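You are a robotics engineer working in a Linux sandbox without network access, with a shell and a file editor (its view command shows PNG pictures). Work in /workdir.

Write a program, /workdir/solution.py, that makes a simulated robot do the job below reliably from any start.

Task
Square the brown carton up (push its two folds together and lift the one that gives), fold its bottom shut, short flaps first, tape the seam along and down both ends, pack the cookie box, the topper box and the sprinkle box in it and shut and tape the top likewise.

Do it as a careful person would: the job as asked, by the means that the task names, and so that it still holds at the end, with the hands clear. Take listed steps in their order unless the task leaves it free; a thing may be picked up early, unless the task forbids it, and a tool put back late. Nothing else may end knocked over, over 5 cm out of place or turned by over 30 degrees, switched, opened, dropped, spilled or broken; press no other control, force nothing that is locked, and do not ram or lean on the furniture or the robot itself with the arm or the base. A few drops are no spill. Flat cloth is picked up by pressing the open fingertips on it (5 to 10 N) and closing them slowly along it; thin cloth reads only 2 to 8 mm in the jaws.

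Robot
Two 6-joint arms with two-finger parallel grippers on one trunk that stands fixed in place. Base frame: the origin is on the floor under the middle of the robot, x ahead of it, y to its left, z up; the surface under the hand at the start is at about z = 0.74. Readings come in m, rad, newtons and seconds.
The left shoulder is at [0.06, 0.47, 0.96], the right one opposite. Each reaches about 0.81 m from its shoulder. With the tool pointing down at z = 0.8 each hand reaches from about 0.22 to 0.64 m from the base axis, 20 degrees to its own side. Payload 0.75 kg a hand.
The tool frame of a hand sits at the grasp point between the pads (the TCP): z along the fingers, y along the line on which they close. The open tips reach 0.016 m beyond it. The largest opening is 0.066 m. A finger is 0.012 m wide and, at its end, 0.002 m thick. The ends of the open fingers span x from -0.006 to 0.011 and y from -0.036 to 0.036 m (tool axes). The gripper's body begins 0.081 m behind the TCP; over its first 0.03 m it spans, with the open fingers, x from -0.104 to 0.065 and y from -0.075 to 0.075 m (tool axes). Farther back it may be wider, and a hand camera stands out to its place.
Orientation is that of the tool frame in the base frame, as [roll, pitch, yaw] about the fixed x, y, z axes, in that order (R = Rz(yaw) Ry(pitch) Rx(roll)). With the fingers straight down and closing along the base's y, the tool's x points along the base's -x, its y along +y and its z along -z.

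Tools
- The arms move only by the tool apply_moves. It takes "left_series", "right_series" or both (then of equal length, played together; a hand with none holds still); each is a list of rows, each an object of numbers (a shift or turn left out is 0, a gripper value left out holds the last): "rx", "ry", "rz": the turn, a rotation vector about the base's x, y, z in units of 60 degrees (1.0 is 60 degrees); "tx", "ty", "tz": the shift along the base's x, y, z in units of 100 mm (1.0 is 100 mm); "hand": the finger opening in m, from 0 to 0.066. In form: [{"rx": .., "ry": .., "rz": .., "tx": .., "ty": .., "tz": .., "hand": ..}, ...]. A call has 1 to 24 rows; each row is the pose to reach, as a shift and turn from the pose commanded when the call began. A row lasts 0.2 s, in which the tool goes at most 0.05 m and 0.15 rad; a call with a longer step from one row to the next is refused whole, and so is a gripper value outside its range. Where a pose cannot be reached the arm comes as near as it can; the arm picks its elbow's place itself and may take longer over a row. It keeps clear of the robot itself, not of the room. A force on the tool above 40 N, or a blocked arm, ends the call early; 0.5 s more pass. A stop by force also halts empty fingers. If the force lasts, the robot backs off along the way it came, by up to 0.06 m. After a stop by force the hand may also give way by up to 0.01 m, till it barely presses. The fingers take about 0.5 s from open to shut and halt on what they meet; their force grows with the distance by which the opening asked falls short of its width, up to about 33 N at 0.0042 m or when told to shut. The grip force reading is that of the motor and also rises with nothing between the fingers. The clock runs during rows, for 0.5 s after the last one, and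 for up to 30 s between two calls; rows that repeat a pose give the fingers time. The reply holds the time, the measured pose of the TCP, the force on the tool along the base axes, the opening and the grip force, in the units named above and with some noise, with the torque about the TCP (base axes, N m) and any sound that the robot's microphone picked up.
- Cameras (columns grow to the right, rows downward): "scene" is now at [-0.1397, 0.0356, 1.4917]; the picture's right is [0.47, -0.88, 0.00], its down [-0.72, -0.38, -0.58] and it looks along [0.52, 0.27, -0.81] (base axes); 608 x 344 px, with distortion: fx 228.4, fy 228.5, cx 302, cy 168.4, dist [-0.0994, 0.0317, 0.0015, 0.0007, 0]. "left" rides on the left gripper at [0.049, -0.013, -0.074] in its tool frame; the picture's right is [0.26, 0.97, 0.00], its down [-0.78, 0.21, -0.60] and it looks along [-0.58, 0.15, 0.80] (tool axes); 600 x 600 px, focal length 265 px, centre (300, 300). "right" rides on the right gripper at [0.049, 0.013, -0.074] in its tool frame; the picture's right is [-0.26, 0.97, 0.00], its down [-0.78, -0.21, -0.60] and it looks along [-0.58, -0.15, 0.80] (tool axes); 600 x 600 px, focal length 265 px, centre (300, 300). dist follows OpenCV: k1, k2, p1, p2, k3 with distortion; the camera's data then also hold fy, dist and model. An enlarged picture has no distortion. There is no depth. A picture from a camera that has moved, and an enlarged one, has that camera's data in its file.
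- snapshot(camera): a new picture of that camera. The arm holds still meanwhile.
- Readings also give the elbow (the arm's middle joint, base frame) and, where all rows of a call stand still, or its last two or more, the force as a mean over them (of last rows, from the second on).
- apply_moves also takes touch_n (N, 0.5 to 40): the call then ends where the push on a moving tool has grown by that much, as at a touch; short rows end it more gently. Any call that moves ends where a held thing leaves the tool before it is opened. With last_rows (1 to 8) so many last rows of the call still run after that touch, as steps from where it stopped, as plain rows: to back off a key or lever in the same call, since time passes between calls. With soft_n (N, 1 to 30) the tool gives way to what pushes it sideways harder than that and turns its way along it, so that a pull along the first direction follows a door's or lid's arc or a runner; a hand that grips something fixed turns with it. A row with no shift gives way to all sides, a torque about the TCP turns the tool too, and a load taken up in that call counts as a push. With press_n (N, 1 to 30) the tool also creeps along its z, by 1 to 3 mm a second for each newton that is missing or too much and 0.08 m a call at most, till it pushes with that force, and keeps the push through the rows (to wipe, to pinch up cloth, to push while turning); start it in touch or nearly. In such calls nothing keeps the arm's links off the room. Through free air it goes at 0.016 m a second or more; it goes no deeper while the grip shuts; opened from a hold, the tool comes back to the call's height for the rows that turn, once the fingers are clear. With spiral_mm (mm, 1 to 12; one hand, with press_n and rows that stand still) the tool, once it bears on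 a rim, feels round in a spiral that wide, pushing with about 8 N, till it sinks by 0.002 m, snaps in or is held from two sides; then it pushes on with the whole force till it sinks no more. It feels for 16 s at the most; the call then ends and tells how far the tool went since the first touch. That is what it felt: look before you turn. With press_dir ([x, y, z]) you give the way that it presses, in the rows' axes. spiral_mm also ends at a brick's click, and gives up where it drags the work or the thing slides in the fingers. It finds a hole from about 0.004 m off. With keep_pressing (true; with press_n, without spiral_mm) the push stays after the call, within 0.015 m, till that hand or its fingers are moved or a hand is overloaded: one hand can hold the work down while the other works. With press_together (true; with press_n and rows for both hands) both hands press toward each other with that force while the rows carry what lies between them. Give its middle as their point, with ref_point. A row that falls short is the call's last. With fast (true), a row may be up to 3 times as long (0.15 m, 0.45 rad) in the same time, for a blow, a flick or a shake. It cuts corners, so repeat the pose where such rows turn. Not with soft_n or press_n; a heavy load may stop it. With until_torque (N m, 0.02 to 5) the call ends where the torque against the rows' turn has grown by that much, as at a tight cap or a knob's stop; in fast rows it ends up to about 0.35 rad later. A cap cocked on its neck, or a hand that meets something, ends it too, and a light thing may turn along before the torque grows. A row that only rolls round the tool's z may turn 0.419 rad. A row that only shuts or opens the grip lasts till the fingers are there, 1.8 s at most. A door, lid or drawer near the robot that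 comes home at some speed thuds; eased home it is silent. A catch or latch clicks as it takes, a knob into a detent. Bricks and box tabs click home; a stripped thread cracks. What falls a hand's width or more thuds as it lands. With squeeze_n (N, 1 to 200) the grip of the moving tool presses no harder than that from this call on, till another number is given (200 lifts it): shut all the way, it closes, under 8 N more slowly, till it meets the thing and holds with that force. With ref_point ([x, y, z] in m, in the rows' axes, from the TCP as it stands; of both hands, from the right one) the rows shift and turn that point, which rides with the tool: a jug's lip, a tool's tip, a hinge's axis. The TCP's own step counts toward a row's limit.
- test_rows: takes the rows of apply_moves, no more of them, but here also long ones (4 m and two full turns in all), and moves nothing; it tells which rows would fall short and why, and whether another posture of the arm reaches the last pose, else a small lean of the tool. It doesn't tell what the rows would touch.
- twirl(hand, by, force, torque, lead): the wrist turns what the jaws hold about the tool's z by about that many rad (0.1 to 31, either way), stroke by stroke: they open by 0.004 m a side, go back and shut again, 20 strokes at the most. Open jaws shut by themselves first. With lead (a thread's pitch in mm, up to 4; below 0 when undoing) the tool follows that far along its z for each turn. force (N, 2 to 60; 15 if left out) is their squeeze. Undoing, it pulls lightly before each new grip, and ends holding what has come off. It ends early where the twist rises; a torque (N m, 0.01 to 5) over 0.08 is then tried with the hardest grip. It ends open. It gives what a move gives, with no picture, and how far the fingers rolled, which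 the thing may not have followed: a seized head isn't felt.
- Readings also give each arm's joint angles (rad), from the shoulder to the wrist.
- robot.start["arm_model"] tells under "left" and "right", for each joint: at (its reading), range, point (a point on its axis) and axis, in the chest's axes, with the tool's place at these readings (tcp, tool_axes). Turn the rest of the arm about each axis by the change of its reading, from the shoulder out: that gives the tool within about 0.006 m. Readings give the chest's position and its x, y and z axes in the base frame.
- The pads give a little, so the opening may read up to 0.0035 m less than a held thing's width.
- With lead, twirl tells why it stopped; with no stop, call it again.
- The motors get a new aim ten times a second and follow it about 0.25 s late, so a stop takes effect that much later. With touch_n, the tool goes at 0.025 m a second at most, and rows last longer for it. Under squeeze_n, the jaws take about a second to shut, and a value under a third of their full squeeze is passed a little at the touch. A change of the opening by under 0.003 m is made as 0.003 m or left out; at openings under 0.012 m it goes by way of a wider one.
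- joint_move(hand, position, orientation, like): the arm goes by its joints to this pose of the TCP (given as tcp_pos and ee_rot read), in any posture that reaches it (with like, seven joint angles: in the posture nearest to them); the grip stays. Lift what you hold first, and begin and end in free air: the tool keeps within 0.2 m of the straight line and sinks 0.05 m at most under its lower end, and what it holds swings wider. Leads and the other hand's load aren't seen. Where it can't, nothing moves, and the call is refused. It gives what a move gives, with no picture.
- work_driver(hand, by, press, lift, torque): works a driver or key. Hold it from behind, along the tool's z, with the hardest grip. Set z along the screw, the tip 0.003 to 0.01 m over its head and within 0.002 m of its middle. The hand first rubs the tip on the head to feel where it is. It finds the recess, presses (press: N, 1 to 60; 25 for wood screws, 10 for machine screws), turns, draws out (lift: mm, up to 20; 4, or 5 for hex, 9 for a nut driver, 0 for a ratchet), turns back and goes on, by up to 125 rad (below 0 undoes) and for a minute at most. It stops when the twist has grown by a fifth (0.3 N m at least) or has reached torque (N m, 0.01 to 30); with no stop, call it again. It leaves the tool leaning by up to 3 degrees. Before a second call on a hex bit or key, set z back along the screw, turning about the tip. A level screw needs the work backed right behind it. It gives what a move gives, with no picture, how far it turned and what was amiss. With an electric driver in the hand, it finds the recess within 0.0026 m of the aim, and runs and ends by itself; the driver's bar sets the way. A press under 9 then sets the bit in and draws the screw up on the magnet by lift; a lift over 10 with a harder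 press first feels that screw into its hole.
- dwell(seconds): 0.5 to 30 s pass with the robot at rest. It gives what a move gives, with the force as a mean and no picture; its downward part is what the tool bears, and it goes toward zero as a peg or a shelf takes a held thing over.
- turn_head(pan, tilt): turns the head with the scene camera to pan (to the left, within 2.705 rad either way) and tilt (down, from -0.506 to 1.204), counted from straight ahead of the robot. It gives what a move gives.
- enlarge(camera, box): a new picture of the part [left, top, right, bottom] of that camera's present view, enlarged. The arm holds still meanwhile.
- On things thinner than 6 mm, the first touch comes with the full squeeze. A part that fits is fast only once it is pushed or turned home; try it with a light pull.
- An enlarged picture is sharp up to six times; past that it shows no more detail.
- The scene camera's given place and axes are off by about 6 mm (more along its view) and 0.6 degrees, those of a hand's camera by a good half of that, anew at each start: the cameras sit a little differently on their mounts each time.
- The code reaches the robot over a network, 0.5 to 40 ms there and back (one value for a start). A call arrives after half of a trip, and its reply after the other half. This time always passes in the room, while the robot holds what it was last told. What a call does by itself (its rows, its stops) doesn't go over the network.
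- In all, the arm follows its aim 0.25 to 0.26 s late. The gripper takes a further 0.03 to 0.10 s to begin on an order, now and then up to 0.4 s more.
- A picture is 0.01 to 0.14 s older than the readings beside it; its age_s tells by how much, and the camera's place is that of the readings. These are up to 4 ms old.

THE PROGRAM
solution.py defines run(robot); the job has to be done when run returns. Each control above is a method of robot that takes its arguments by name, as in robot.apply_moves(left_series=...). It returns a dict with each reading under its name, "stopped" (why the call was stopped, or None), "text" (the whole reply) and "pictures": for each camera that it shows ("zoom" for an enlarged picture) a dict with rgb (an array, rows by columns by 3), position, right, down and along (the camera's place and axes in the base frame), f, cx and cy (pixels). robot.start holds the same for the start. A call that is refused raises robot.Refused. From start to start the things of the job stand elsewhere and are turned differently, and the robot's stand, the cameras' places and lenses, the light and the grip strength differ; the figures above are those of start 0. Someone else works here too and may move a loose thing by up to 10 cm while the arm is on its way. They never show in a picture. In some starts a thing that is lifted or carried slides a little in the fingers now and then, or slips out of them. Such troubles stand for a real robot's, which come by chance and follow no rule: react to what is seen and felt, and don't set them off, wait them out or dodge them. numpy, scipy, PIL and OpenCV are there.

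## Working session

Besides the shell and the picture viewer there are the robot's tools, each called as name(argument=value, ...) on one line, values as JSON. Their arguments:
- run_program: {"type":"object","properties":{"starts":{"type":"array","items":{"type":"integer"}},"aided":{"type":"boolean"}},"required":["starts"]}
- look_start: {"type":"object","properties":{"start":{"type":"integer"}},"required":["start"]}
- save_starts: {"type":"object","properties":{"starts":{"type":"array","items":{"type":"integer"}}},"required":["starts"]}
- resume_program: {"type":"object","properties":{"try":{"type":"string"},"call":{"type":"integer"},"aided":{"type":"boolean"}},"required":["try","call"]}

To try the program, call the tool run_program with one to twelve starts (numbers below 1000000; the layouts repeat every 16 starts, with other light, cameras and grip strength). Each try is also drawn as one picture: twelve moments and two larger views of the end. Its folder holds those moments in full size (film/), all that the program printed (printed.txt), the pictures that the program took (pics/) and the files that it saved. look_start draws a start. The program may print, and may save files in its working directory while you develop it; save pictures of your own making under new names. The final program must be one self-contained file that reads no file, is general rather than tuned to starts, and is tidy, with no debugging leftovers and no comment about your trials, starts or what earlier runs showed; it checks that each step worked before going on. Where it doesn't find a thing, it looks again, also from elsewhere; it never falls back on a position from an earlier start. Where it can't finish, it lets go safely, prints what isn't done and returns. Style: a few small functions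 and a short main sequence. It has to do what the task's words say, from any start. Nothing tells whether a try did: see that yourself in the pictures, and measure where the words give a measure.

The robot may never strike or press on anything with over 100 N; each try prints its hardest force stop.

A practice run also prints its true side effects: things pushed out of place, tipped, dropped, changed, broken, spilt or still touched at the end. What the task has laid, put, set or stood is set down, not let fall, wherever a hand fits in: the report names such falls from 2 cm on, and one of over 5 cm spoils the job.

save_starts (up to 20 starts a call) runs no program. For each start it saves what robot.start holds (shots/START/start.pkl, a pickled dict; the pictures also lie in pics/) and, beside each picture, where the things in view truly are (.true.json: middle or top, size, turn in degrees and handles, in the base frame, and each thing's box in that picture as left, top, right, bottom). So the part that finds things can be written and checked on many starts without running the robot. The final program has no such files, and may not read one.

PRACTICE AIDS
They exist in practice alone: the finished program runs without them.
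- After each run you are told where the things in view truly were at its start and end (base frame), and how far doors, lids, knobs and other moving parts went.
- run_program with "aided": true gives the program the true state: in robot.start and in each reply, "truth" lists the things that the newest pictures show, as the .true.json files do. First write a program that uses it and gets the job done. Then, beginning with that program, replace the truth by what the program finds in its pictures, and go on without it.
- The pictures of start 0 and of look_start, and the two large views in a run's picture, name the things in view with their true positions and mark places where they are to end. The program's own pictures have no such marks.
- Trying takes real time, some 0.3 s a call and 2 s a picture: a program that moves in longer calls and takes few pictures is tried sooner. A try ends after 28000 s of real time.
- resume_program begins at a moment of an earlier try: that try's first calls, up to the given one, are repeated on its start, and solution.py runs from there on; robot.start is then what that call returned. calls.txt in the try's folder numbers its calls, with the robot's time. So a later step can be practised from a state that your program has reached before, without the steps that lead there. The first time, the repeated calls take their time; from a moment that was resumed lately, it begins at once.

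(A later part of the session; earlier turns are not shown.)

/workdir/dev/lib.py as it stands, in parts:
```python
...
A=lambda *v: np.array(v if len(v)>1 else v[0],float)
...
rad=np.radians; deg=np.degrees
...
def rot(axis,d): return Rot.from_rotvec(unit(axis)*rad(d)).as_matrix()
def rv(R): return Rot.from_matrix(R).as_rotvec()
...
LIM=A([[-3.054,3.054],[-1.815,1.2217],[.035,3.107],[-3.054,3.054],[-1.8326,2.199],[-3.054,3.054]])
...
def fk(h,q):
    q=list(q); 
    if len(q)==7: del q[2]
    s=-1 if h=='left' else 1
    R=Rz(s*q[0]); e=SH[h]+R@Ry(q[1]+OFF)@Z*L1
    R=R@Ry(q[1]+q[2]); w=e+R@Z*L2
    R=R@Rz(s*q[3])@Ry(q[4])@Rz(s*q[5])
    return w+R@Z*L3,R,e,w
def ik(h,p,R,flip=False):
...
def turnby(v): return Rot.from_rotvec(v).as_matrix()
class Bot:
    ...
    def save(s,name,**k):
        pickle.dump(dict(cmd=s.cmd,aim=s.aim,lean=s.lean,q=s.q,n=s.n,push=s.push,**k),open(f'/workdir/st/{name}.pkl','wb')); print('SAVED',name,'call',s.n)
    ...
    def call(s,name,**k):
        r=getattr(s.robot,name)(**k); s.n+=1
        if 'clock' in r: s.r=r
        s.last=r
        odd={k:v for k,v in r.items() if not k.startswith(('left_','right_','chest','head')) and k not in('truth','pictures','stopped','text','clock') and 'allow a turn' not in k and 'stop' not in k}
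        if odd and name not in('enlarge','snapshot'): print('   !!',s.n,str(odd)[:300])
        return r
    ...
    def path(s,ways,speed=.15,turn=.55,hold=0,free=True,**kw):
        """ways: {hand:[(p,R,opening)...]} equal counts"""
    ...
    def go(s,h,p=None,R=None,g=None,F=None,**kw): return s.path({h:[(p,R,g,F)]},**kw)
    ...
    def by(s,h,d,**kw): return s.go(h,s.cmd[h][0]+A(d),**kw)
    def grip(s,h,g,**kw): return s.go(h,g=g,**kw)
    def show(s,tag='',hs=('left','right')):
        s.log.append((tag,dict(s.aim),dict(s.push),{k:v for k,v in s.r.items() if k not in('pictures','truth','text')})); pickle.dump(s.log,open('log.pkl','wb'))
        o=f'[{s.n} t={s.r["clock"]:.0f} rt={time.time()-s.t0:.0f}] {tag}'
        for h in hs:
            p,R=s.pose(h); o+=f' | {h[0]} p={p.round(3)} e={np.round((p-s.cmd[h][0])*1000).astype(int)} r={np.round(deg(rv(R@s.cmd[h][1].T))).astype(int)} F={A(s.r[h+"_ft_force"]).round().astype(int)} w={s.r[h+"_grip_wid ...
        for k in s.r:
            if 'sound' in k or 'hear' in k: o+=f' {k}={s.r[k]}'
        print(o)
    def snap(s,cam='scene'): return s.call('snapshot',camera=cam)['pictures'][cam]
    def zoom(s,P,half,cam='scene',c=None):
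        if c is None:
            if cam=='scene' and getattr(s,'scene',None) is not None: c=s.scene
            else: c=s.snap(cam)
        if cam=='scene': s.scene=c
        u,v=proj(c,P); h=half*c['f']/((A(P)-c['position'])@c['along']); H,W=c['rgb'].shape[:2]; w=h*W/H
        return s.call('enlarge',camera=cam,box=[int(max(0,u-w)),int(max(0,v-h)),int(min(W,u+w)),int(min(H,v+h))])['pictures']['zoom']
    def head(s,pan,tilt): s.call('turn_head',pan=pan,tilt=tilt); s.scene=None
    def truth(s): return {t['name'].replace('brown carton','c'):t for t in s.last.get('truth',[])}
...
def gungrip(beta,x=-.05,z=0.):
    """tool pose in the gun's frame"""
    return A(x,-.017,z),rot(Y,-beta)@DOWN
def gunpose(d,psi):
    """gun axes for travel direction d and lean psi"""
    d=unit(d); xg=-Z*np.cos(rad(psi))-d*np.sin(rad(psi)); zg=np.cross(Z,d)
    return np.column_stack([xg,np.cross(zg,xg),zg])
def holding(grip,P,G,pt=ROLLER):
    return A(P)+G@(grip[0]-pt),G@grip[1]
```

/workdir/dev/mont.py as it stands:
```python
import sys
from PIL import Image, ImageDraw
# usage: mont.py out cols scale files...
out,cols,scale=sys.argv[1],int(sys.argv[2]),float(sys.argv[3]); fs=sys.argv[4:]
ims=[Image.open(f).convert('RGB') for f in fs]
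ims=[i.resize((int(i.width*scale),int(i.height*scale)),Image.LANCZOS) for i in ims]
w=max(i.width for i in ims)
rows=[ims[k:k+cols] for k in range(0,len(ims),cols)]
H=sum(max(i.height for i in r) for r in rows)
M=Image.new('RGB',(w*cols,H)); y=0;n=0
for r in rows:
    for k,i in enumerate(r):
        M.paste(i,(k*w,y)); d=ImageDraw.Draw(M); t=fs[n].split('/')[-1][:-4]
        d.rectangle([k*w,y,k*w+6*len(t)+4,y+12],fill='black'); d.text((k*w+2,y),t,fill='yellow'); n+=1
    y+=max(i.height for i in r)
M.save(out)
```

```bash
cd /workdir; cat >> dev/lib.py <<'E'
def trace(h,poses,q0,verbose=True):
    """follow the nearest IK branch; returns worst margin, worst joint rate per tool step"""
    q=A(q0); worst=9; rate=0; p0,R0=poses[0]; out=[]
    for p1,R1 in poses:
        v=rv(R1@R0.T); n=max(1,int(max(np.linalg.norm(p1-p0)/.01,np.linalg.norm(v)/.03)))
        for k in range(1,n+1):
            p,R=p0+(p1-p0)*k/n,turnby(v*k/n)@R0
            qs=[ik(h,p,R),ik(h,p,R,True)]
            if qs[0] is None: worst=-1; continue
            for c in qs: c[[3,5]]+=2*np.pi*np.round((q[[3,5]]-c[[3,5]])/2/np.pi)
            c=min(qs,key=lambda c:np.abs(c-q).sum())
            if out: rate=max(rate,np.abs(c-q).max())
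            q=c; worst=min(worst,(q-LIM[:,0]).min(),(LIM[:,1]-q).min())
        out.append(q); p0,R0=p1,R1
        if verbose: print('  ',p1.round(3),q.round(2),'wrist',fk(h,q)[3].round(2),'%.2f %.2f'%(worst,rate))
    return worst,rate,q
E
cat > dev/t2.py <<'E'
from lib import *
for beta,ang,c in((15,165,(.40,0)),(25,160,(.41,0)),(0,170,(.40,0))):
    print(beta,ang,c)
    g=gungrip(beta); G0=rot(Z,10); P0=A(.452,-.321,.769)
    d=A(np.cos(rad(ang)),np.sin(rad(ang)),0); C=A(*c,.919)
    ps=[holding(g,P0,G0,0*X),holding(g,P0+A(0,0,.2),G0,0*X),holding(g,C+A(.05,-.1,.1),gunpose(d,45))]
    ps+=[holding(g,C+d*s+Z*z,gunpose(d,psi)) for s,z,psi in((-.14,.04,-5),(-.14,-.04,-5),(-.122,.012,-5),(0,.012,30),(.122,.012,60),(.122,-.05,60),(.13,-.05,25))]
    trace('right',ps,ik('right',*ps[0]))
E
cd dev; python t2.py
```

```text
15 165 (0.4, 0)
   [ 0.406 -0.346  0.769] [ 0.37  0.36  2.24 -0.18  0.29  0.36] wrist [ 0.35 -0.36  0.96] 0.86 0.00
   [ 0.406 -0.346  0.969] [ 0.37 -0.09  2.   -0.06  0.97  0.22] wrist [ 0.35 -0.36  1.16] 0.86 0.03
   [ 0.342 -0.071  1.178] [ 0.85 -0.19  1.94  1.5   0.27  0.79] wrist [ 0.26 -0.25  1.21] 0.86 0.06
   [ 0.584 -0.049  1.147] [0.45 0.68 0.75 1.14 0.96 2.04] wrist [ 0.54 -0.24  1.2 ] 0.54 0.09
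   [ 0.584 -0.049  1.067] [0.45 0.68 1.02 1.34 0.87 1.71] wrist [ 0.54 -0.24  1.12] 0.54 0.09
   [ 0.566 -0.045  1.119] [0.48 0.6  0.99 1.24 0.88 1.87] wrist [ 0.52 -0.23  1.17] 0.54 0.09
   [0.336 0.017 1.114] [0.99 0.08 1.82 2.06 0.2  0.49] wrist [ 0.26 -0.16  1.16] 0.54 0.13
   [0.138 0.07  1.056] [ 1.61  0.18  1.96  4.1   0.66 -1.83] wrist [ 0.04 -0.1   1.08] -1.04 0.24
   [0.138 0.07  0.994] [ 1.61  0.31  2.02  3.93  0.79 -1.61] wrist [ 0.04 -0.1   1.02] -1.04 0.24
   [0.226 0.047 1.057] [ 1.3   0.1   1.99  3.48  0.3  -0.75] wrist [ 0.15 -0.13  1.1 ] -1.04 0.24
25 160 (0.41, 0)
   [ 0.406 -0.346  0.769] [ 0.39  0.34  2.36 -1.48  0.09  1.68] wrist [ 0.32 -0.36  0.95] 0.75 0.00
   [ 0.406 -0.346  0.969] [ 0.39 -0.17  2.14 -0.13  0.75  0.3 ] wrist [ 0.32 -0.36  1.15] 0.74 0.35
   [ 0.355 -0.062  1.178] [ 0.97 -0.15  1.81 -0.3   0.22  2.62] wrist [ 0.24 -0.21  1.24] 0.44 0.35
   [ 0.589 -0.065  1.147] [0.46 0.69 0.61 0.85 1.05 2.31] wrist [ 0.53 -0.24  1.23] 0.44 0.35
   [ 0.589 -0.065  1.067] [0.46 0.64 0.97 1.03 0.87 2.  ] wrist [ 0.53 -0.24  1.15] 0.44 0.35
   [ 0.572 -0.059  1.119] [0.48 0.59 0.89 0.93 0.92 2.16] wrist [ 0.52 -0.23  1.2 ] 0.44 0.35
   [0.347 0.023 1.114] [ 1.07  0.11  1.68 -0.42  0.17  3.01] wrist [ 0.25 -0.13  1.19] 0.04 0.35
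   [0.155 0.093 1.056] [ 1.66  0.31  1.71 -1.71  0.8   4.04] wrist [ 0.02 -0.05  1.1 ] -1.03 0.35
   [0.155 0.093 0.994] [ 1.66  0.41  1.78 -1.87  0.84  4.27] wrist [ 0.02 -0.05  1.04] -1.22 0.35
   [0.24  0.062 1.057] [ 1.35  0.16  1.8  -1.5   0.3   4.29] wrist [ 0.14 -0.1   1.13] -1.33 0.35
0 170 (0.4, 0)
   [ 0.406 -0.346  0.769] [0.34 0.44 2.04 0.   0.66 0.17] wrist [ 0.41 -0.35  0.97] 0.78 0.00
   [ 0.406 -0.346  0.969] [0.34 0.07 1.8  0.   1.28 0.17] wrist [ 0.41 -0.35  1.17] 0.78 0.03
   [ 0.34  -0.081  1.178] [ 0.67 -0.12  1.98  1.88  0.78  0.36] wrist [ 0.31 -0.28  1.18] 0.78 0.05
   [ 0.587 -0.033  1.147] [0.45 0.75 0.8  1.55 0.94 1.69] wrist [ 0.55 -0.23  1.15] 0.47 0.08
   [ 0.587 -0.033  1.067] [0.45 0.79 1.   1.72 0.96 1.4 ] wrist [ 0.55 -0.23  1.07] 0.44 0.08
   [ 0.569 -0.03   1.119] [0.47 0.68 1.01 1.66 0.93 1.51] wrist [ 0.53 -0.23  1.12] 0.44 0.08
   [0.334 0.012 1.114] [0.87 0.15 1.89 2.23 0.69 0.26] wrist [ 0.3  -0.19  1.11] 0.44 0.08
   [0.133 0.047 1.056] [ 1.45  0.12  2.16  3.23  0.71 -1.11] wrist [ 0.1  -0.15  1.06] -0.17 0.08
   [0.133 0.047 0.994] [ 1.45  0.28  2.21  3.21  0.92 -1.09] wrist [ 0.1  -0.15  0.99] -0.17 0.08
   [0.222 0.031 1.057] [ 1.17  0.14  2.13  2.8   0.72 -0.18] wrist [ 0.19 -0.17  1.06] -0.17 0.08
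```

```bash
cd /workdir; cat > solution.py <<'E'
import sys; sys.path.insert(0,'/workdir/dev')
from lib import *
def run(robot):
    b=Bot(robot); h='right'
    b.head(0.,.95)
    def look(tag,P,half=.2):
        b.show(tag,('right',)); b.zoom(P,half); t=b.truth().get('red tape gun'); 
        if t: print('    gun',t['centre'],t['yaw'],t['tilt'],b.r['right_wrist_torque'])
    g=gungrip(0,z=.003); G0=rot(Z,10); P0=A(.452,-.321,.769)
    p,R=holding(g,P0,G0,0*X)
    b.go(h,p+.08*Z,R,.05); b.go(h); b.go(h,p); b.go(h); look('at',P0)
    b.grip(h,0,hold=2); look('gripped',P0)
    b.by(h,(0,0,.1),F=(0,0,3)); look('lifted',P0+.1*Z); b.snap(h)
    b.by(h,(0,0,.1))
    d=-X; C=A(.42,-.05,.753)
    b.go(h,*holding(g,C+A(.05,0,.12),gunpose(d,20))); b.go(h); look('stood',C+.15*Z); b.snap(h)
    b.save('gun1')
E
```

```text
(no output)
```

run_program(starts=[8], aided=true)

```text
start 8: the program ran to its end; ended at 16 s after 17 calls; force stops 0; side effects: tape gun is still touched; tape gun does not stay where it was left; picture: runs/014_start8/film.png
truly, at the start (base frame, m): brown carton middle [0.423, 0.14, 0.742], turned -90.0 degrees; cookie box middle [0.437, 0.342, 0.759], turned 0.0 degrees; brown carton inside top [0.381, 0.14, 0.818], turned -90.0 degrees; topper box middle [0.613, 0.227, 0.757], turned -118.0 degrees; sprinkle box middle [0.621, -0.114, 0.758], turned -77.0 degrees; brown carton back bottom flap middle [0.337, -0.01, 0.751], turned to 0.0 degrees (shut 90.0, open 0.0); brown carton back wall middle [0.423, -0.01, 0.751], turned to 178.0 degrees (shut 90.0, open 0.0); brown carton front bottom flap middle [0.337, 0.14, 0.742], turned to 0.0 degrees (shut 90.0, open 0.0); brown carton back top flap middle [0.509, -0.01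, 0.751], turned to 0.0 degrees (shut 90.0, open 0.0); brown carton left bottom flap middle [0.34, 0.175, 0.748], turned to 0.0 degrees (shut 90.0, open 0.0); brown carton left wall middle [0.423, 0.175, 0.748], turned to 2.0 degrees (shut 90.0, open 0.0); brown carton left top flap middle [0.505, 0.175, 0.748], turned to 0.0 degrees (shut 90.0, open 0.0); brown carton front top flap middle [0.509, 0.14, 0.742], turned to 0.0 degrees (shut 90.0, open 0.0); red tape gun middle [0.452, -0.321, 0.769], turned 10.0 degrees
truly, at the end (base frame, m): brown carton middle [0.423, 0.14, 0.742], turned -90.0 degrees; cookie box middle [0.437, 0.342, 0.759], turned 0.0 degrees; brown carton inside top [0.381, 0.14, 0.818], turned -90.0 degrees; topper box middle [0.613, 0.227, 0.757], turned -118.0 degrees; sprinkle box middle [0.621, -0.114, 0.758], turned -77.0 degrees; red tape gun middle [0.458, -0.016, 1.014], turned 52.0 degrees; brown carton back wall middle [0.423, -0.01, 0.751], turned to 178.0 degrees (shut 90.0, open 0.0); brown carton left wall middle [0.423, 0.175, 0.748], turned to 2.0 degrees (shut 90.0, open 0.0); brown carton left bottom flap middle [0.34, 0.175, 0.748], turned to 0.0 degrees (shut 90.0, open 0.0); brown carton back top flap middle [0.509, -0.01, 0.751], turned to 0.0 degrees (shut 90.0, open 0.0); brown carton back bottom flap middle [0.337, -0.01, 0.751], turned to 0.0 degrees (shut 90.0, open 0.0); brown carton left top flap middle [0.505, 0.175, 0.748], turned to 0.0 degrees (shut 90.0, open 0.0); brown carton front bottom flap middle [0.337, 0.14, 0.742], turned to 0.0 degrees (shut 90.0, open 0.0); brown carton front top flap middle [0.509, 0.14, 0.742], turned to 0.0 degrees (shut 90.0, open 0.0)
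truly, parts that move: brown carton back bottom flap turns from 90 (shut) to 0 (open) degrees: 0 at the start, 0 to 0 on the way, 0 at the end; brown carton back wall turns from 90 (shut) to 0 (open) degrees: 178 at the start, 178 to 178 on the way, 178 at the end; brown carton front bottom flap turns from 90 (shut) to 0 (open) degrees: 0 at the start, 0 to 0 on the way, 0 at the end; brown carton back top flap turns from 90 (shut) to 0 (open) degrees: 0 at the start, 0 to 0 on the way, 0 at the end; brown carton left bottom flap turns from 90 (shut) to 0 (open) degrees: 0 at the start, 0 to 0 on the way, 0 at the end; brown carton left wall turns from 90 (shut) to 0 (open) degrees: 2 at the start, 2 to 2 on the way, 2 at the end; brown carton left top flap turns from 90 (shut) to 0 (open) degrees: 0 at the start, 0 to 0 on the way, 0 at the end; brown carton front top flap turns from 90 (shut) to 0 (open) degrees: 0 at the start, 0 to 0 on the way, 0 at the end
[5 t=7 rt=11] at | r p=[ 0.406 -0.346  0.772] e=[0 0 0] r=[0 0 0] F=[1 0 2] w=50.0
    gun [0.452, -0.321, 0.769] 10.0 0 [0.01, 0.07, 0.03]
[8 t=8 rt=14] gripped | r p=[ 0.406 -0.347  0.772] e=[0 0 0] r=[0 0 0] F=[2 1 6] w=22.0
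    gun [0.452, -0.321, 0.769] 11.0 0 [0.22, 0.34, -0.06]
[10 t=9 rt=17] lifted | r p=[ 0.405 -0.348  0.87 ] e=[ 0 -1 -1] r=[0 0 0] F=[ 1  0 -7] w=21.6
    gun [0.452, -0.321, 0.857] 13.0 11 [-0.18, 0.23, -0.02]
[15 t=16 rt=34] stood | r p=[ 0.434 -0.049  1.062] e=[-1  4 -2] r=[-1  0  0] F=[ 1  0 -1] w=21.6
    gun [0.458, -0.016, 1.014] 52.0 111 [-0.29, 0.17, -0.01]
SAVED gun1 call 17
```

```bash
cd /workdir; python dev/mont.py v/a.png 3 0.9 runs/014_start8/pics/*_zoom.png runs/014_start8/pics/01*_right.png runs/014_start8/pics/02*_right.png
```

```text
Traceback (most recent call last):
  File "/workdir/dev/mont.py", line 5, in <module>
    ims=[Image.open(f).convert('RGB') for f in fs]
         ~~~~~~~~~~^^^
FileNotFoundError: [Errno 2] No such file or directory: 'runs/014_start8/pics/02*_right.png'
```

View /workdir/v/a.png

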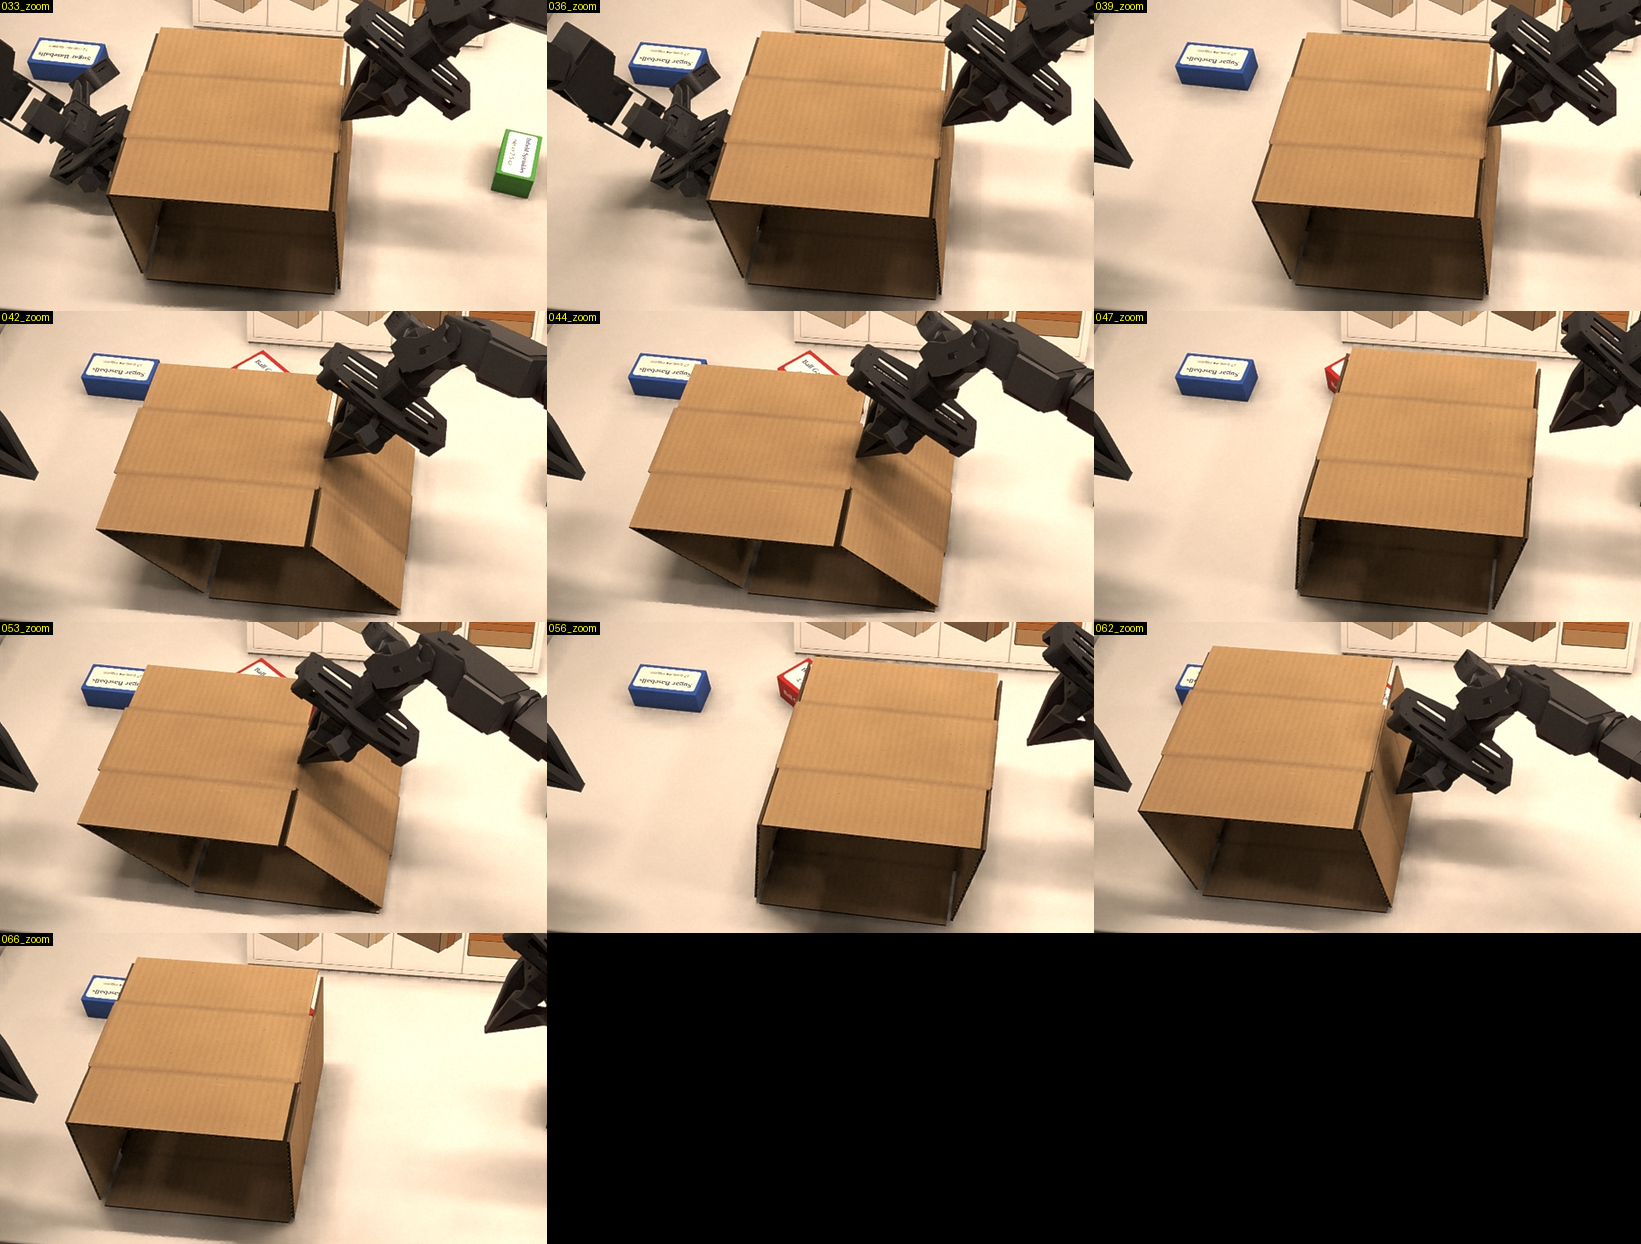

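```bash
cd /workdir; cat > dev/m <<'E'
#!/bin/bash
# m cols scale [pattern] [run]: montage of the latest run's pictures -> v/a.png
cd /workdir; rm -f v/a.png; d=${4:-$(ls -d runs/* | tail -1)}
python dev/mont.py v/a.png $1 $2 $(ls $d/pics/*.png | grep -v '/000_' | grep -E "${3:-zoom|left|right}" | tail -${N:-12})
E
chmod +x dev/m; dev/m 3 0.85
```

```text
(no output)
```

View /workdir/v/a.png

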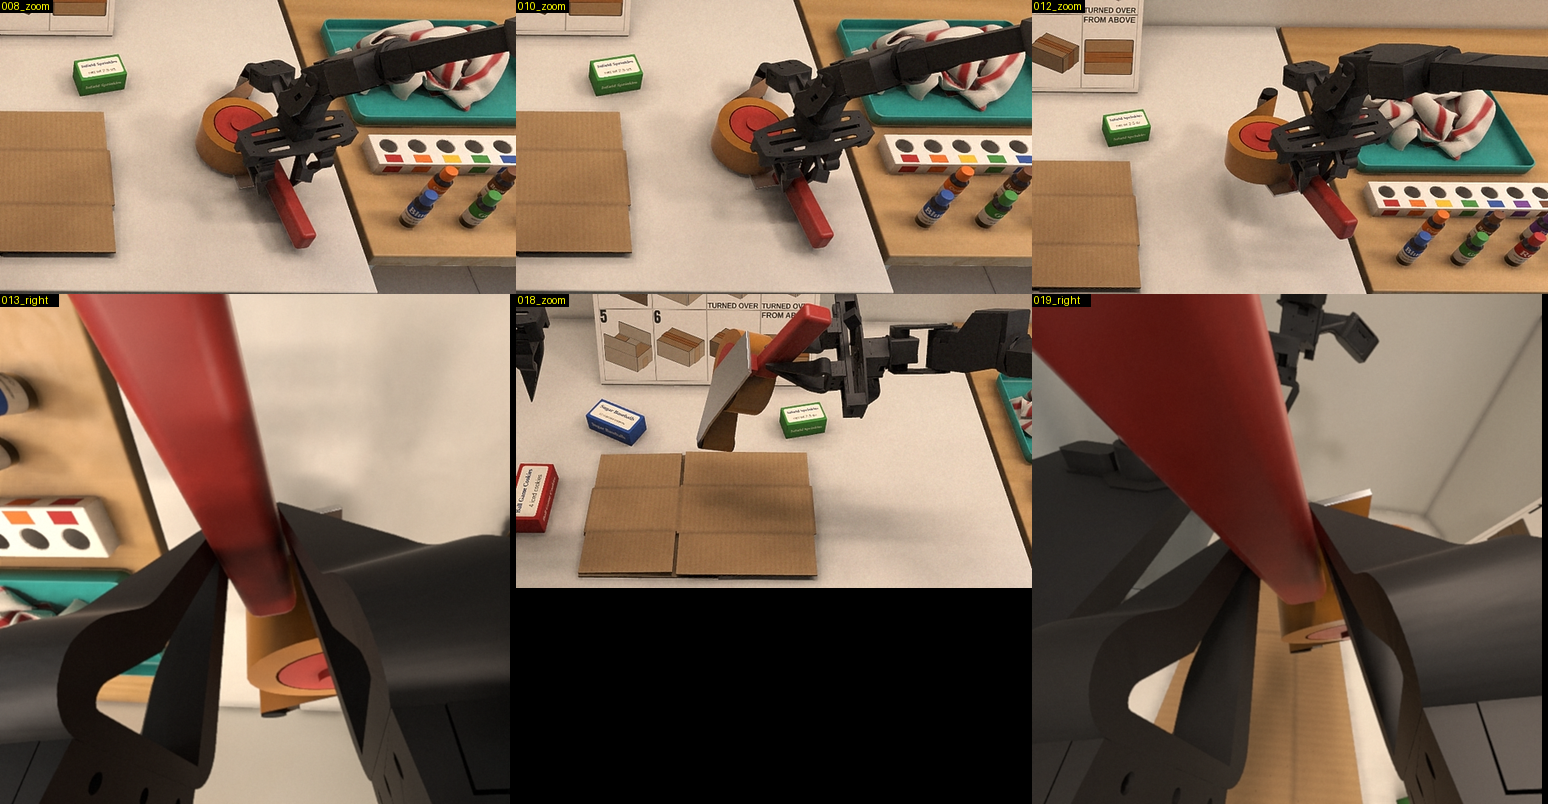

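```bash
cd /workdir; cat >> dev/lib.py <<'E'
import os,re
def startno(): return int(re.search(r'start(\d+)',os.getcwd()).group(1))
E
cat > solution.py <<'E'
import sys; sys.path.insert(0,'/workdir/dev')
from lib import *
def run(robot):
    b=Bot(robot); h='right'
    b.head(-0.2,.95)
    def look(tag):
        t=b.truth().get('red tape gun'); 
        if t: print(tag,t['centre'],t['yaw'],t['tilt'],b.r['right_wrist_torque'],b.r['right_grip_width'],b.r['right_finger_force'])
    V={8:(0,-.04,-.009),24:(30,-.048,-.009),40:(-30,-.04,-.009),56:(0,-.04,.008)}[startno()]; print(V)
    g=gungrip(*V); t=b.truth()['red tape gun']; G0=rot(Z,t['yaw']); P0=A(t['centre'])
    p,R=holding(g,P0,G0,0*X)
    b.go(h,p+.08*Z,R,.04); b.go(h); b.go(h,p); b.go(h); b.show('at',[h])
    b.grip(h,0,hold=2); look('gripped')
    b.by(h,(0,0,.1),F=(0,0,3)); look('lifted')
    b.call('dwell',seconds=4); look('later')
    b.by(h,(0,0,.05)); b.by(h,(0,0,-.05)); look('moved'); b.zoom(P0+.1*Z,.12); b.snap(h)
E
```

```text
(no output)
```

run_program(starts=[8,24,40,56], aided=true)

```text
start 8: the program ran to its end; ended at 16 s after 13 calls; force stops 0; side effects: tape gun is still touched; picture: runs/015_start8/film.png
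truly, at the start (base frame, m): brown carton middle [0.423, 0.14, 0.742], turned -90.0 degrees; cookie box middle [0.437, 0.342, 0.759], turned 0.0 degrees; brown carton inside top [0.381, 0.14, 0.818], turned -90.0 degrees; topper box middle [0.613, 0.227, 0.757], turned -118.0 degrees; sprinkle box middle [0.621, -0.114, 0.758], turned -77.0 degrees; brown carton back bottom flap middle [0.337, -0.01, 0.751], turned to 0.0 degrees (shut 90.0, open 0.0); brown carton back wall middle [0.423, -0.01, 0.751], turned to 178.0 degrees (shut 90.0, open 0.0); brown carton front bottom flap middle [0.337, 0.14, 0.742], turned to 0.0 degrees (shut 90.0, open 0.0); brown carton back top flap middle [0.509, -0.01, 0.751], turned to 0.0 degrees (shut 90.0, open 0.0); brown carton left bottom flap middle [0.34, 0.175, 0.748], turned to 0.0 degrees (shut 90.0, open 0.0); brown carton left wall middle [0.423, 0.175, 0.748], turned to 2.0 degrees (shut 90.0, open 0.0); brown carton left top flap middle [0.505, 0.175, 0.748], turned to 0.0 degrees (shut 90.0, open 0.0); brown carton front top flap middle [0.509, 0.14, 0.742], turned to 0.0 degrees (shut 90.0, open 0.0); red tape gun middle [0.452, -0.321, 0.769], turned 10.0 degrees
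truly, at the end (base frame, m): brown carton middle [0.423, 0.14, 0.742], turned -90.0 degrees; cookie box middle [0.437, 0.342, 0.759], turned 0.0 degrees; brown carton inside top [0.381, 0.14, 0.818], turned -90.0 degrees; topper box middle [0.613, 0.227, 0.757], turned -118.0 degrees; sprinkle box middle [0.621, -0.114, 0.758], turned -77.0 degrees; red tape gun middle [0.452, -0.32, 0.869], turned 13.0 degrees; small dropper bottle middle [0.358, -0.529, 0.773], turned -115.0 degrees; small dropper bottle middle [0.398, -0.571, 0.773], turned -90.0 degrees; small dropper bottle middle [0.358, -0.613, 0.773], turned -65.0 degrees; brown carton left wall middle [0.423, 0.175, 0.748], turned to 2.0 degrees (shut 90.0, open 0.0); brown carton left bottom flap middle [0.34, 0.175, 0.748], turned to 0.0 degrees (shut 90.0, open 0.0); small dropper bottle middle [0.398, -0.655, 0.773], turned -115.0 degrees; brown carton left top flap middle [0.505, 0.175, 0.748], turned to 0.0 degrees (shut 90.0, open 0.0); brown carton front bottom flap middle [0.337, 0.14, 0.742], turned to 0.0 degrees (shut 90.0, open 0.0); colour holder middle [0.468, -0.655, 0.753], turned -90.0 degrees; brown carton front top flap middle [0.509, 0.14, 0.742], turned to 0.0 degrees (shut 90.0, open 0.0)
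truly, parts that move: brown carton back bottom flap turns from 90 (shut) to 0 (open) degrees: 0 at the start, 0 to 0 on the way, 0 at the end; brown carton back wall turns from 90 (shut) to 0 (open) degrees: 178 at the start, 178 to 178 on the way, 178 at the end; brown carton front bottom flap turns from 90 (shut) to 0 (open) degrees: 0 at the start, 0 to 0 on the way, 0 at the end; brown carton back top flap turns from 90 (shut) to 0 (open) degrees: 0 at the start, 0 to 0 on the way, 0 at the end; brown carton left bottom flap turns from 90 (shut) to 0 (open) degrees: 0 at the start, 0 to 0 on the way, 0 at the end; brown carton left wall turns from 90 (shut) to 0 (open) degrees: 2 at the start, 2 to 2 on the way, 2 at the end; brown carton left top flap turns from 90 (shut) to 0 (open) degrees: 0 at the start, 0 to 0 on the way, 0 at the end; brown carton front top flap turns from 90 (shut) to 0 (open) degrees: 0 at the start, 0 to 0 on the way, 0 at the end
(0, -0.04, -0.009)
[5 t=7 rt=11] at | r p=[ 0.416 -0.345  0.761] e=[1 0 1] r=[0 0 0] F=[-1 -1  6] w=40.0
gripped [0.452, -0.318, 0.769] 13.0 0 [-0.05, 0.34, -0.04] 0.0216 33.0
lifted [0.451, -0.32, 0.864] 13.0 1 [-0.14, 0.2, -0.03] 0.0216 33.0
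later [0.452, -0.32, 0.866] 13.0 1 [-0.13, 0.2, -0.06] 0.0216 33.0
moved [0.452, -0.32, 0.869] 13.0 0 [-0.21, 0.26, 0.0] 0.0216 32.7

start 24: the program ran to its end; ended at 16 s after 13 calls; force stops 0; side effects: tape gun is still touched; picture: runs/015_start24/film.png
truly, at the start (base frame, m): cookie box middle [0.437, 0.342, 0.759], turned 0.0 degrees; brown carton inside top [0.381, 0.14, 0.818], turned -90.0 degrees; topper box middle [0.613, 0.227, 0.757], turned -118.0 degrees; sprinkle box middle [0.621, -0.114, 0.758], turned -77.0 degrees; brown carton back bottom flap middle [0.337, -0.01, 0.751], turned to 0.0 degrees (shut 90.0, open 0.0); brown carton back wall middle [0.423, -0.01, 0.751], turned to 178.0 degrees (shut 90.0, open 0.0); brown carton back top flap middle [0.509, -0.01, 0.751], turned to 0.0 degrees (shut 90.0, open 0.0); brown carton front bottom flap middle [0.337, 0.14, 0.742], turned to 0.0 degrees (shut 90.0, open 0.0); brown carton left bottom flap middle [0.34, 0.175, 0.748], turned to 0.0 degrees (shut 90.0, open 0.0); brown carton left wall middle [0.423, 0.175, 0.748], turned to 2.0 degrees (shut 90.0, open 0.0); brown carton left top flap middle [0.505, 0.175, 0.748], turned to 0.0 degrees (shut 90.0, open 0.0); red tape gun middle [0.452, -0.321, 0.769], turned 10.0 degrees
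truly, at the end (base frame, m): cookie box middle [0.437, 0.342, 0.759], turned 0.0 degrees; brown carton inside top [0.381, 0.14, 0.818], turned -90.0 degrees; topper box middle [0.613, 0.227, 0.757], turned -118.0 degrees; sprinkle box middle [0.621, -0.114, 0.758], turned -77.0 degrees; red tape gun middle [0.443, -0.316, 0.859], turned 13.0 degrees; small dropper bottle middle [0.358, -0.529, 0.773], turned -115.0 degrees; small dropper bottle middle [0.398, -0.571, 0.773], turned -90.0 degrees; small dropper bottle middle [0.358, -0.613, 0.773], turned -65.0 degrees; brown carton right wall middle [0.423, -0.045, 0.744], turned to 2.0 degrees (shut 90.0, open 0.0); small dropper bottle middle [0.398, -0.655, 0.773], turned -115.0 degrees; brown carton left bottom flap middle [0.34, 0.175, 0.748], turned to 0.0 degrees (shut 90.0, open 0.0); colour holder middle [0.468, -0.655, 0.753], turned -90.0 degrees; brown carton right top flap middle [0.505, -0.045, 0.744], turned to -0.0 degrees (shut 90.0, open 0.0); brown carton left wall middle [0.423, 0.175, 0.748], turned to 2.0 degrees (shut 90.0, open 0.0); brown carton back wall middle [0.423, -0.01, 0.751], turned to 178.0 degrees (shut 90.0, open 0.0); brown carton front bottom flap middle [0.337, 0.14, 0.742], turned to 0.0 degrees (shut 90.0, open 0.0)
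truly, parts that move: brown carton back bottom flap turns from 90 (shut) to 0 (open) degrees: 0 at the start, 0 to 0 on the way, 0 at the end; brown carton back wall turns from 90 (shut) to 0 (open) degrees: 178 at the start, 178 to 178 on the way, 178 at the end; brown carton back top flap turns from 90 (shut) to 0 (open) degrees: 0 at the start, 0 to 0 on the way, 0 at the end; brown carton front bottom flap turns from 90 (shut) to 0 (open) degrees: 0 at the start, 0 to 0 on the way, 0 at the end; brown carton left bottom flap turns from 90 (shut) to 0 (open) degrees: 0 at the start, 0 to 0 on the way, 0 at the end; brown carton left wall turns from 90 (shut) to 0 (open) degrees: 2 at the start, 2 to 2 on the way, 2 at the end; brown carton left top flap turns from 90 (shut) to 0 (open) degrees: 0 at the start, 0 to 0 on the way, 0 at the end; brown carton right wall turns from 90 (shut) to 0 (open) degrees: 2 at the start, 2 to 2 on the way, 2 at the end
(30, -0.048, -0.009)
[5 t=7 rt=12] at | r p=[ 0.412 -0.347  0.761] e=[ 5 -1  1] r=[ 0 -1  0] F=[ 0 -1  2] w=39.9
gripped [0.451, -0.315, 0.769] 10.0 0 [0.14, 0.12, -0.06] 0.0224 21.1
lifted [0.443, -0.316, 0.858] 15.0 8 [-0.11, 0.17, 0.01] 0.0219 20.8
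later [0.444, -0.315, 0.86] 14.0 8 [-0.1, 0.2, 0.03] 0.0219 20.1
moved [0.443, -0.316, 0.859] 13.0 7 [-0.23, 0.3, -0.01] 0.0219 21.6

start 40: the program ran to its end; ended at 15 s after 13 calls; force stops 1, the hardest at 45 N; side effects: tape gun is still touched; picture: runs/015_start40/film.png
truly, at the start (base frame, m): brown carton middle [0.423, 0.14, 0.742], turned -90.0 degrees; cookie box middle [0.437, 0.342, 0.759], turned 0.0 degrees; brown carton inside top [0.381, 0.14, 0.818], turned -90.0 degrees; topper box middle [0.613, 0.227, 0.757], turned -118.0 degrees; sprinkle box middle [0.621, -0.114, 0.758], turned -77.0 degrees; brown carton back bottom flap middle [0.337, -0.01, 0.751], turned to 0.0 degrees (shut 90.0, open 0.0); brown carton back wall middle [0.423, -0.01, 0.751], turned to 178.0 degrees (shut 90.0, open 0.0); brown carton left bottom flap middle [0.341, 0.175, 0.748], turned to 0.0 degrees (shut 90.0, open 0.0); brown carton back top flap middle [0.509, -0.01, 0.751], turned to 0.0 degrees (shut 90.0, open 0.0); brown carton left wall middle [0.423, 0.175, 0.748], turned to 2.0 degrees (shut 90.0, open 0.0); brown carton front bottom flap middle [0.337, 0.14, 0.742], turned to 0.0 degrees (shut 90.0, open 0.0); brown carton left top flap middle [0.505, 0.175, 0.748], turned to 0.0 degrees (shut 90.0, open 0.0); brown carton front top flap middle [0.509, 0.14, 0.742], turned to 0.0 degrees (shut 90.0, open 0.0); red tape gun middle [0.452, -0.321, 0.769], turned 10.0 degrees
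truly, at the end (base frame, m): brown carton middle [0.423, 0.14, 0.742], turned -90.0 degrees; cookie box middle [0.437, 0.342, 0.759], turned 0.0 degrees; brown carton inside top [0.381, 0.14, 0.818], turned -90.0 degrees; topper box middle [0.613, 0.227, 0.757], turned -118.0 degrees; sprinkle box middle [0.621, -0.114, 0.758], turned -77.0 degrees; red tape gun middle [0.443, -0.324, 0.845], turned 14.0 degrees; small dropper bottle middle [0.358, -0.529, 0.773], turned -115.0 degrees; small dropper bottle middle [0.398, -0.571, 0.773], turned -90.0 degrees; brown carton left bottom flap middle [0.341, 0.175, 0.748], turned to 0.0 degrees (shut 90.0, open 0.0); brown carton left wall middle [0.423, 0.175, 0.748], turned to 2.0 degrees (shut 90.0, open 0.0); small dropper bottle middle [0.358, -0.613, 0.773], turned -65.0 degrees; brown carton front bottom flap middle [0.337, 0.14, 0.742], turned to 0.0 degrees (shut 90.0, open 0.0); brown carton left top flap middle [0.505, 0.175, 0.748], turned to 0.0 degrees (shut 90.0, open 0.0); small dropper bottle middle [0.398, -0.655, 0.773], turned -115.0 degrees; brown carton front top flap middle [0.509, 0.14, 0.742], turned to 0.0 degrees (shut 90.0, open 0.0); colour holder middle [0.468, -0.655, 0.753], turned -90.0 degrees
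truly, parts that move: brown carton back bottom flap turns from 90 (shut) to 0 (open) degrees: 0 at the start, 0 to 0 on the way, 0 at the end; brown carton back wall turns from 90 (shut) to 0 (open) degrees: 178 at the start, 178 to 178 on the way, 178 at the end; brown carton left bottom flap turns from 90 (shut) to 0 (open) degrees: 0 at the start, 0 to 0 on the way, 0 at the end; brown carton back top flap turns from 90 (shut) to 0 (open) degrees: 0 at the start, 0 to 0 on the way, 0 at the end; brown carton left wall turns from 90 (shut) to 0 (open) degrees: 2 at the start, 2 to 2 on the way, 2 at the end; brown carton front bottom flap turns from 90 (shut) to 0 (open) degrees: 0 at the start, 0 to 0 on the way, 0 at the end; brown carton left top flap turns from 90 (shut) to 0 (open) degrees: 0 at the start, 0 to 0 on the way, 0 at the end; brown carton front top flap turns from 90 (shut) to 0 (open) degrees: 0 at the start, 0 to 0 on the way, 0 at the end
(-30, -0.04, -0.009)
STOP stopped in row 1 (right hand): the force on the tool passed its limit at 45 N (the readings are from after the stop); the commanded pose is now the me
[5 t=7 rt=10] at | r p=[ 0.418 -0.345  0.784] e=[0 0 0] r=[0 0 0] F=[-1  0  1] w=40.1
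gripped [0.454, -0.322, 0.769] 13.0 0 [0.02, 0.08, -0.08] 0.0218 33.0
lifted [0.444, -0.325, 0.845] 13.0 32 [-0.07, 0.1, 0.03] 0.0218 33.1
later [0.445, -0.325, 0.846] 13.0 32 [-0.09, 0.11, 0.04] 0.0218 32.9
moved [0.443, -0.324, 0.845] 14.0 33 [-0.15, 0.28, -0.06] 0.0218 32.9

start 56: the program ran to its end; ended at 16 s after 13 calls; force stops 0; side effects: tape gun is still touched; picture: runs/015_start56/film.png
truly, at the start (base frame, m): brown carton middle [0.423, 0.14, 0.742], turned -90.0 degrees; cookie box middle [0.437, 0.342, 0.759], turned 0.0 degrees; brown carton inside top [0.381, 0.14, 0.818], turned -90.0 degrees; topper box middle [0.613, 0.227, 0.757], turned -118.0 degrees; sprinkle box middle [0.621, -0.114, 0.758], turned -77.0 degrees; brown carton left wall middle [0.423, 0.175, 0.748], turned to 2.0 degrees (shut 90.0, open 0.0); brown carton left bottom flap middle [0.34, 0.175, 0.748], turned to 0.0 degrees (shut 90.0, open 0.0); brown carton back bottom flap middle [0.337, -0.01, 0.751], turned to 0.0 degrees (shut 90.0, open 0.0); brown carton back wall middle [0.423, -0.01, 0.751], turned to 178.0 degrees (shut 90.0, open 0.0); brown carton left top flap middle [0.505, 0.175, 0.748], turned to 0.0 degrees (shut 90.0, open 0.0); brown carton front bottom flap middle [0.337, 0.14, 0.742], turned to 0.0 degrees (shut 90.0, open 0.0); brown carton front top flap middle [0.509, 0.14, 0.742], turned to 0.0 degrees (shut 90.0, open 0.0); brown carton back top flap middle [0.509, -0.01, 0.751], turned to 0.0 degrees (shut 90.0, open 0.0); red tape gun middle [0.452, -0.321, 0.769], turned 10.0 degrees
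truly, at the end (base frame, m): brown carton middle [0.423, 0.14, 0.742], turned -90.0 degrees; cookie box middle [0.437, 0.342, 0.759], turned 0.0 degrees; brown carton inside top [0.381, 0.14, 0.818], turned -90.0 degrees; topper box middle [0.613, 0.227, 0.757], turned -118.0 degrees; sprinkle box middle [0.621, -0.114, 0.758], turned -77.0 degrees; red tape gun middle [0.449, -0.32, 0.866], turned 13.0 degrees; small dropper bottle middle [0.358, -0.529, 0.773], turned -115.0 degrees; small dropper bottle middle [0.398, -0.571, 0.773], turned -90.0 degrees; brown carton left wall middle [0.423, 0.175, 0.748], turned to 2.0 degrees (shut 90.0, open 0.0); brown carton left bottom flap middle [0.34, 0.175, 0.748], turned to 0.0 degrees (shut 90.0, open 0.0); brown carton left top flap middle [0.505, 0.175, 0.748], turned to 0.0 degrees (shut 90.0, open 0.0); small dropper bottle middle [0.358, -0.613, 0.773], turned -65.0 degrees; brown carton front bottom flap middle [0.337, 0.14, 0.742], turned to 0.0 degrees (shut 90.0, open 0.0); brown carton front top flap middle [0.509, 0.14, 0.742], turned to 0.0 degrees (shut 90.0, open 0.0); small dropper bottle middle [0.398, -0.655, 0.773], turned -115.0 degrees; brown carton right wall middle [0.423, -0.045, 0.744], turned to 2.0 degrees (shut 90.0, open 0.0)
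truly, parts that move: brown carton left wall turns from 90 (shut) to 0 (open) degrees: 2 at the start, 2 to 2 on the way, 2 at the end; brown carton left bottom flap turns from 90 (shut) to 0 (open) degrees: 0 at the start, 0 to 0 on the way, 0 at the end; brown carton back bottom flap turns from 90 (shut) to 0 (open) degrees: 0 at the start, 0 to 0 on the way, 0 at the end; brown carton back wall turns from 90 (shut) to 0 (open) degrees: 178 at the start, 178 to 178 on the way, 178 at the end; brown carton left top flap turns from 90 (shut) to 0 (open) degrees: 0 at the start, 0 to 0 on the way, 0 at the end; brown carton front bottom flap turns from 90 (shut) to 0 (open) degrees: 0 at the start, 0 to 0 on the way, 0 at the end; brown carton front top flap turns from 90 (shut) to 0 (open) degrees: 0 at the start, 0 to 0 on the way, 0 at the end; brown carton back top flap turns from 90 (shut) to 0 (open) degrees: 0 at the start, 0 to 0 on the way, 0 at the end
(0, -0.04, 0.008)
[5 t=7 rt=12] at | r p=[ 0.416 -0.345  0.777] e=[1 0 0] r=[0 0 0] F=[0 0 1] w=40.0
gripped [0.452, -0.322, 0.769] 11.0 0 [0.25, 0.29, -0.07] 0.0221 33.3
lifted [0.45, -0.322, 0.861] 13.0 5 [-0.15, 0.21, -0.03] 0.0218 32.6
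later [0.451, -0.322, 0.863] 13.0 5 [-0.13, 0.2, -0.02] 0.0218 33.2
moved [0.449, -0.32, 0.866] 13.0 5 [-0.21, 0.29, -0.03] 0.0218 33.6
```

```bash
cd /workdir
cat > solution.py <<'E'
import sys; sys.path.insert(0,'/workdir/dev')
from lib import *
def run(robot):
    b=Bot(robot); h='right'
    b.head(0.,.95)
    def look(tag,P,half=.15):
        b.show(tag,('right',)); b.zoom(P,half); T=b.truth(); t=T.get('red tape gun')
        if t: print('    gun',t['centre'],t['yaw'],t['tilt'],b.r['right_wrist_torque'],T['c inside']['top'],[k for k in T if 'tape' in k])
    g=gungrip(0,-.04,-.009); G0=rot(Z,10); P0=A(.452,-.321,.769)
    p,R=holding(g,P0,G0,0*X)
    b.go(h,p+.08*Z,R,.04); b.go(h); b.go(h,p); b.go(h)
    b.grip(h,0,hold=2)
    b.by(h,(0,0,.03),F=(0,0,2.5),speed=.05)
    b.by(h,(0,0,.15))
    d=-X; C=A(.5,-.05,.753+.012); G=gunpose(d,10)
    b.go(h,*holding(g,C+A(0,0,.1),G)); b.go(h,*holding(g,C+A(0,0,.02),G)); b.go(h); look('stood',C+.08*Z)
    b.save('gun1')
    b.go(h,*holding(g,C+A(0,0,.0),G),speed=.03,F=(0,0,-3),free=False); look('down',C+.08*Z)
    for x in (.03,.07,.12):
        b.go(h,*holding(g,C+A(-x,0,.0),G),speed=.05,free=False); look('roll',C+.08*Z)
    b.go(h,*holding(g,C+A(-.13,0,.02),G),F=(0,0,2.5),speed=.05,free=False); look('lift',C+.08*Z)
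    b.go(h,*holding(g,C+A(-.13,0,.02),gunpose(d,-40)),free=False); look('tilt',C+.08*Z)
    b.go(h,*holding(g,C+A(-.17,0,.03),gunpose(d,-40)),speed=.05,free=False); look('pull',C+.08*Z)
    b.go(h,*holding(g,C+A(-.17,0,.1),gunpose(d,-10)),speed=.05,free=False); look('up',C+.08*Z)
E
```

```text
(no output)
```

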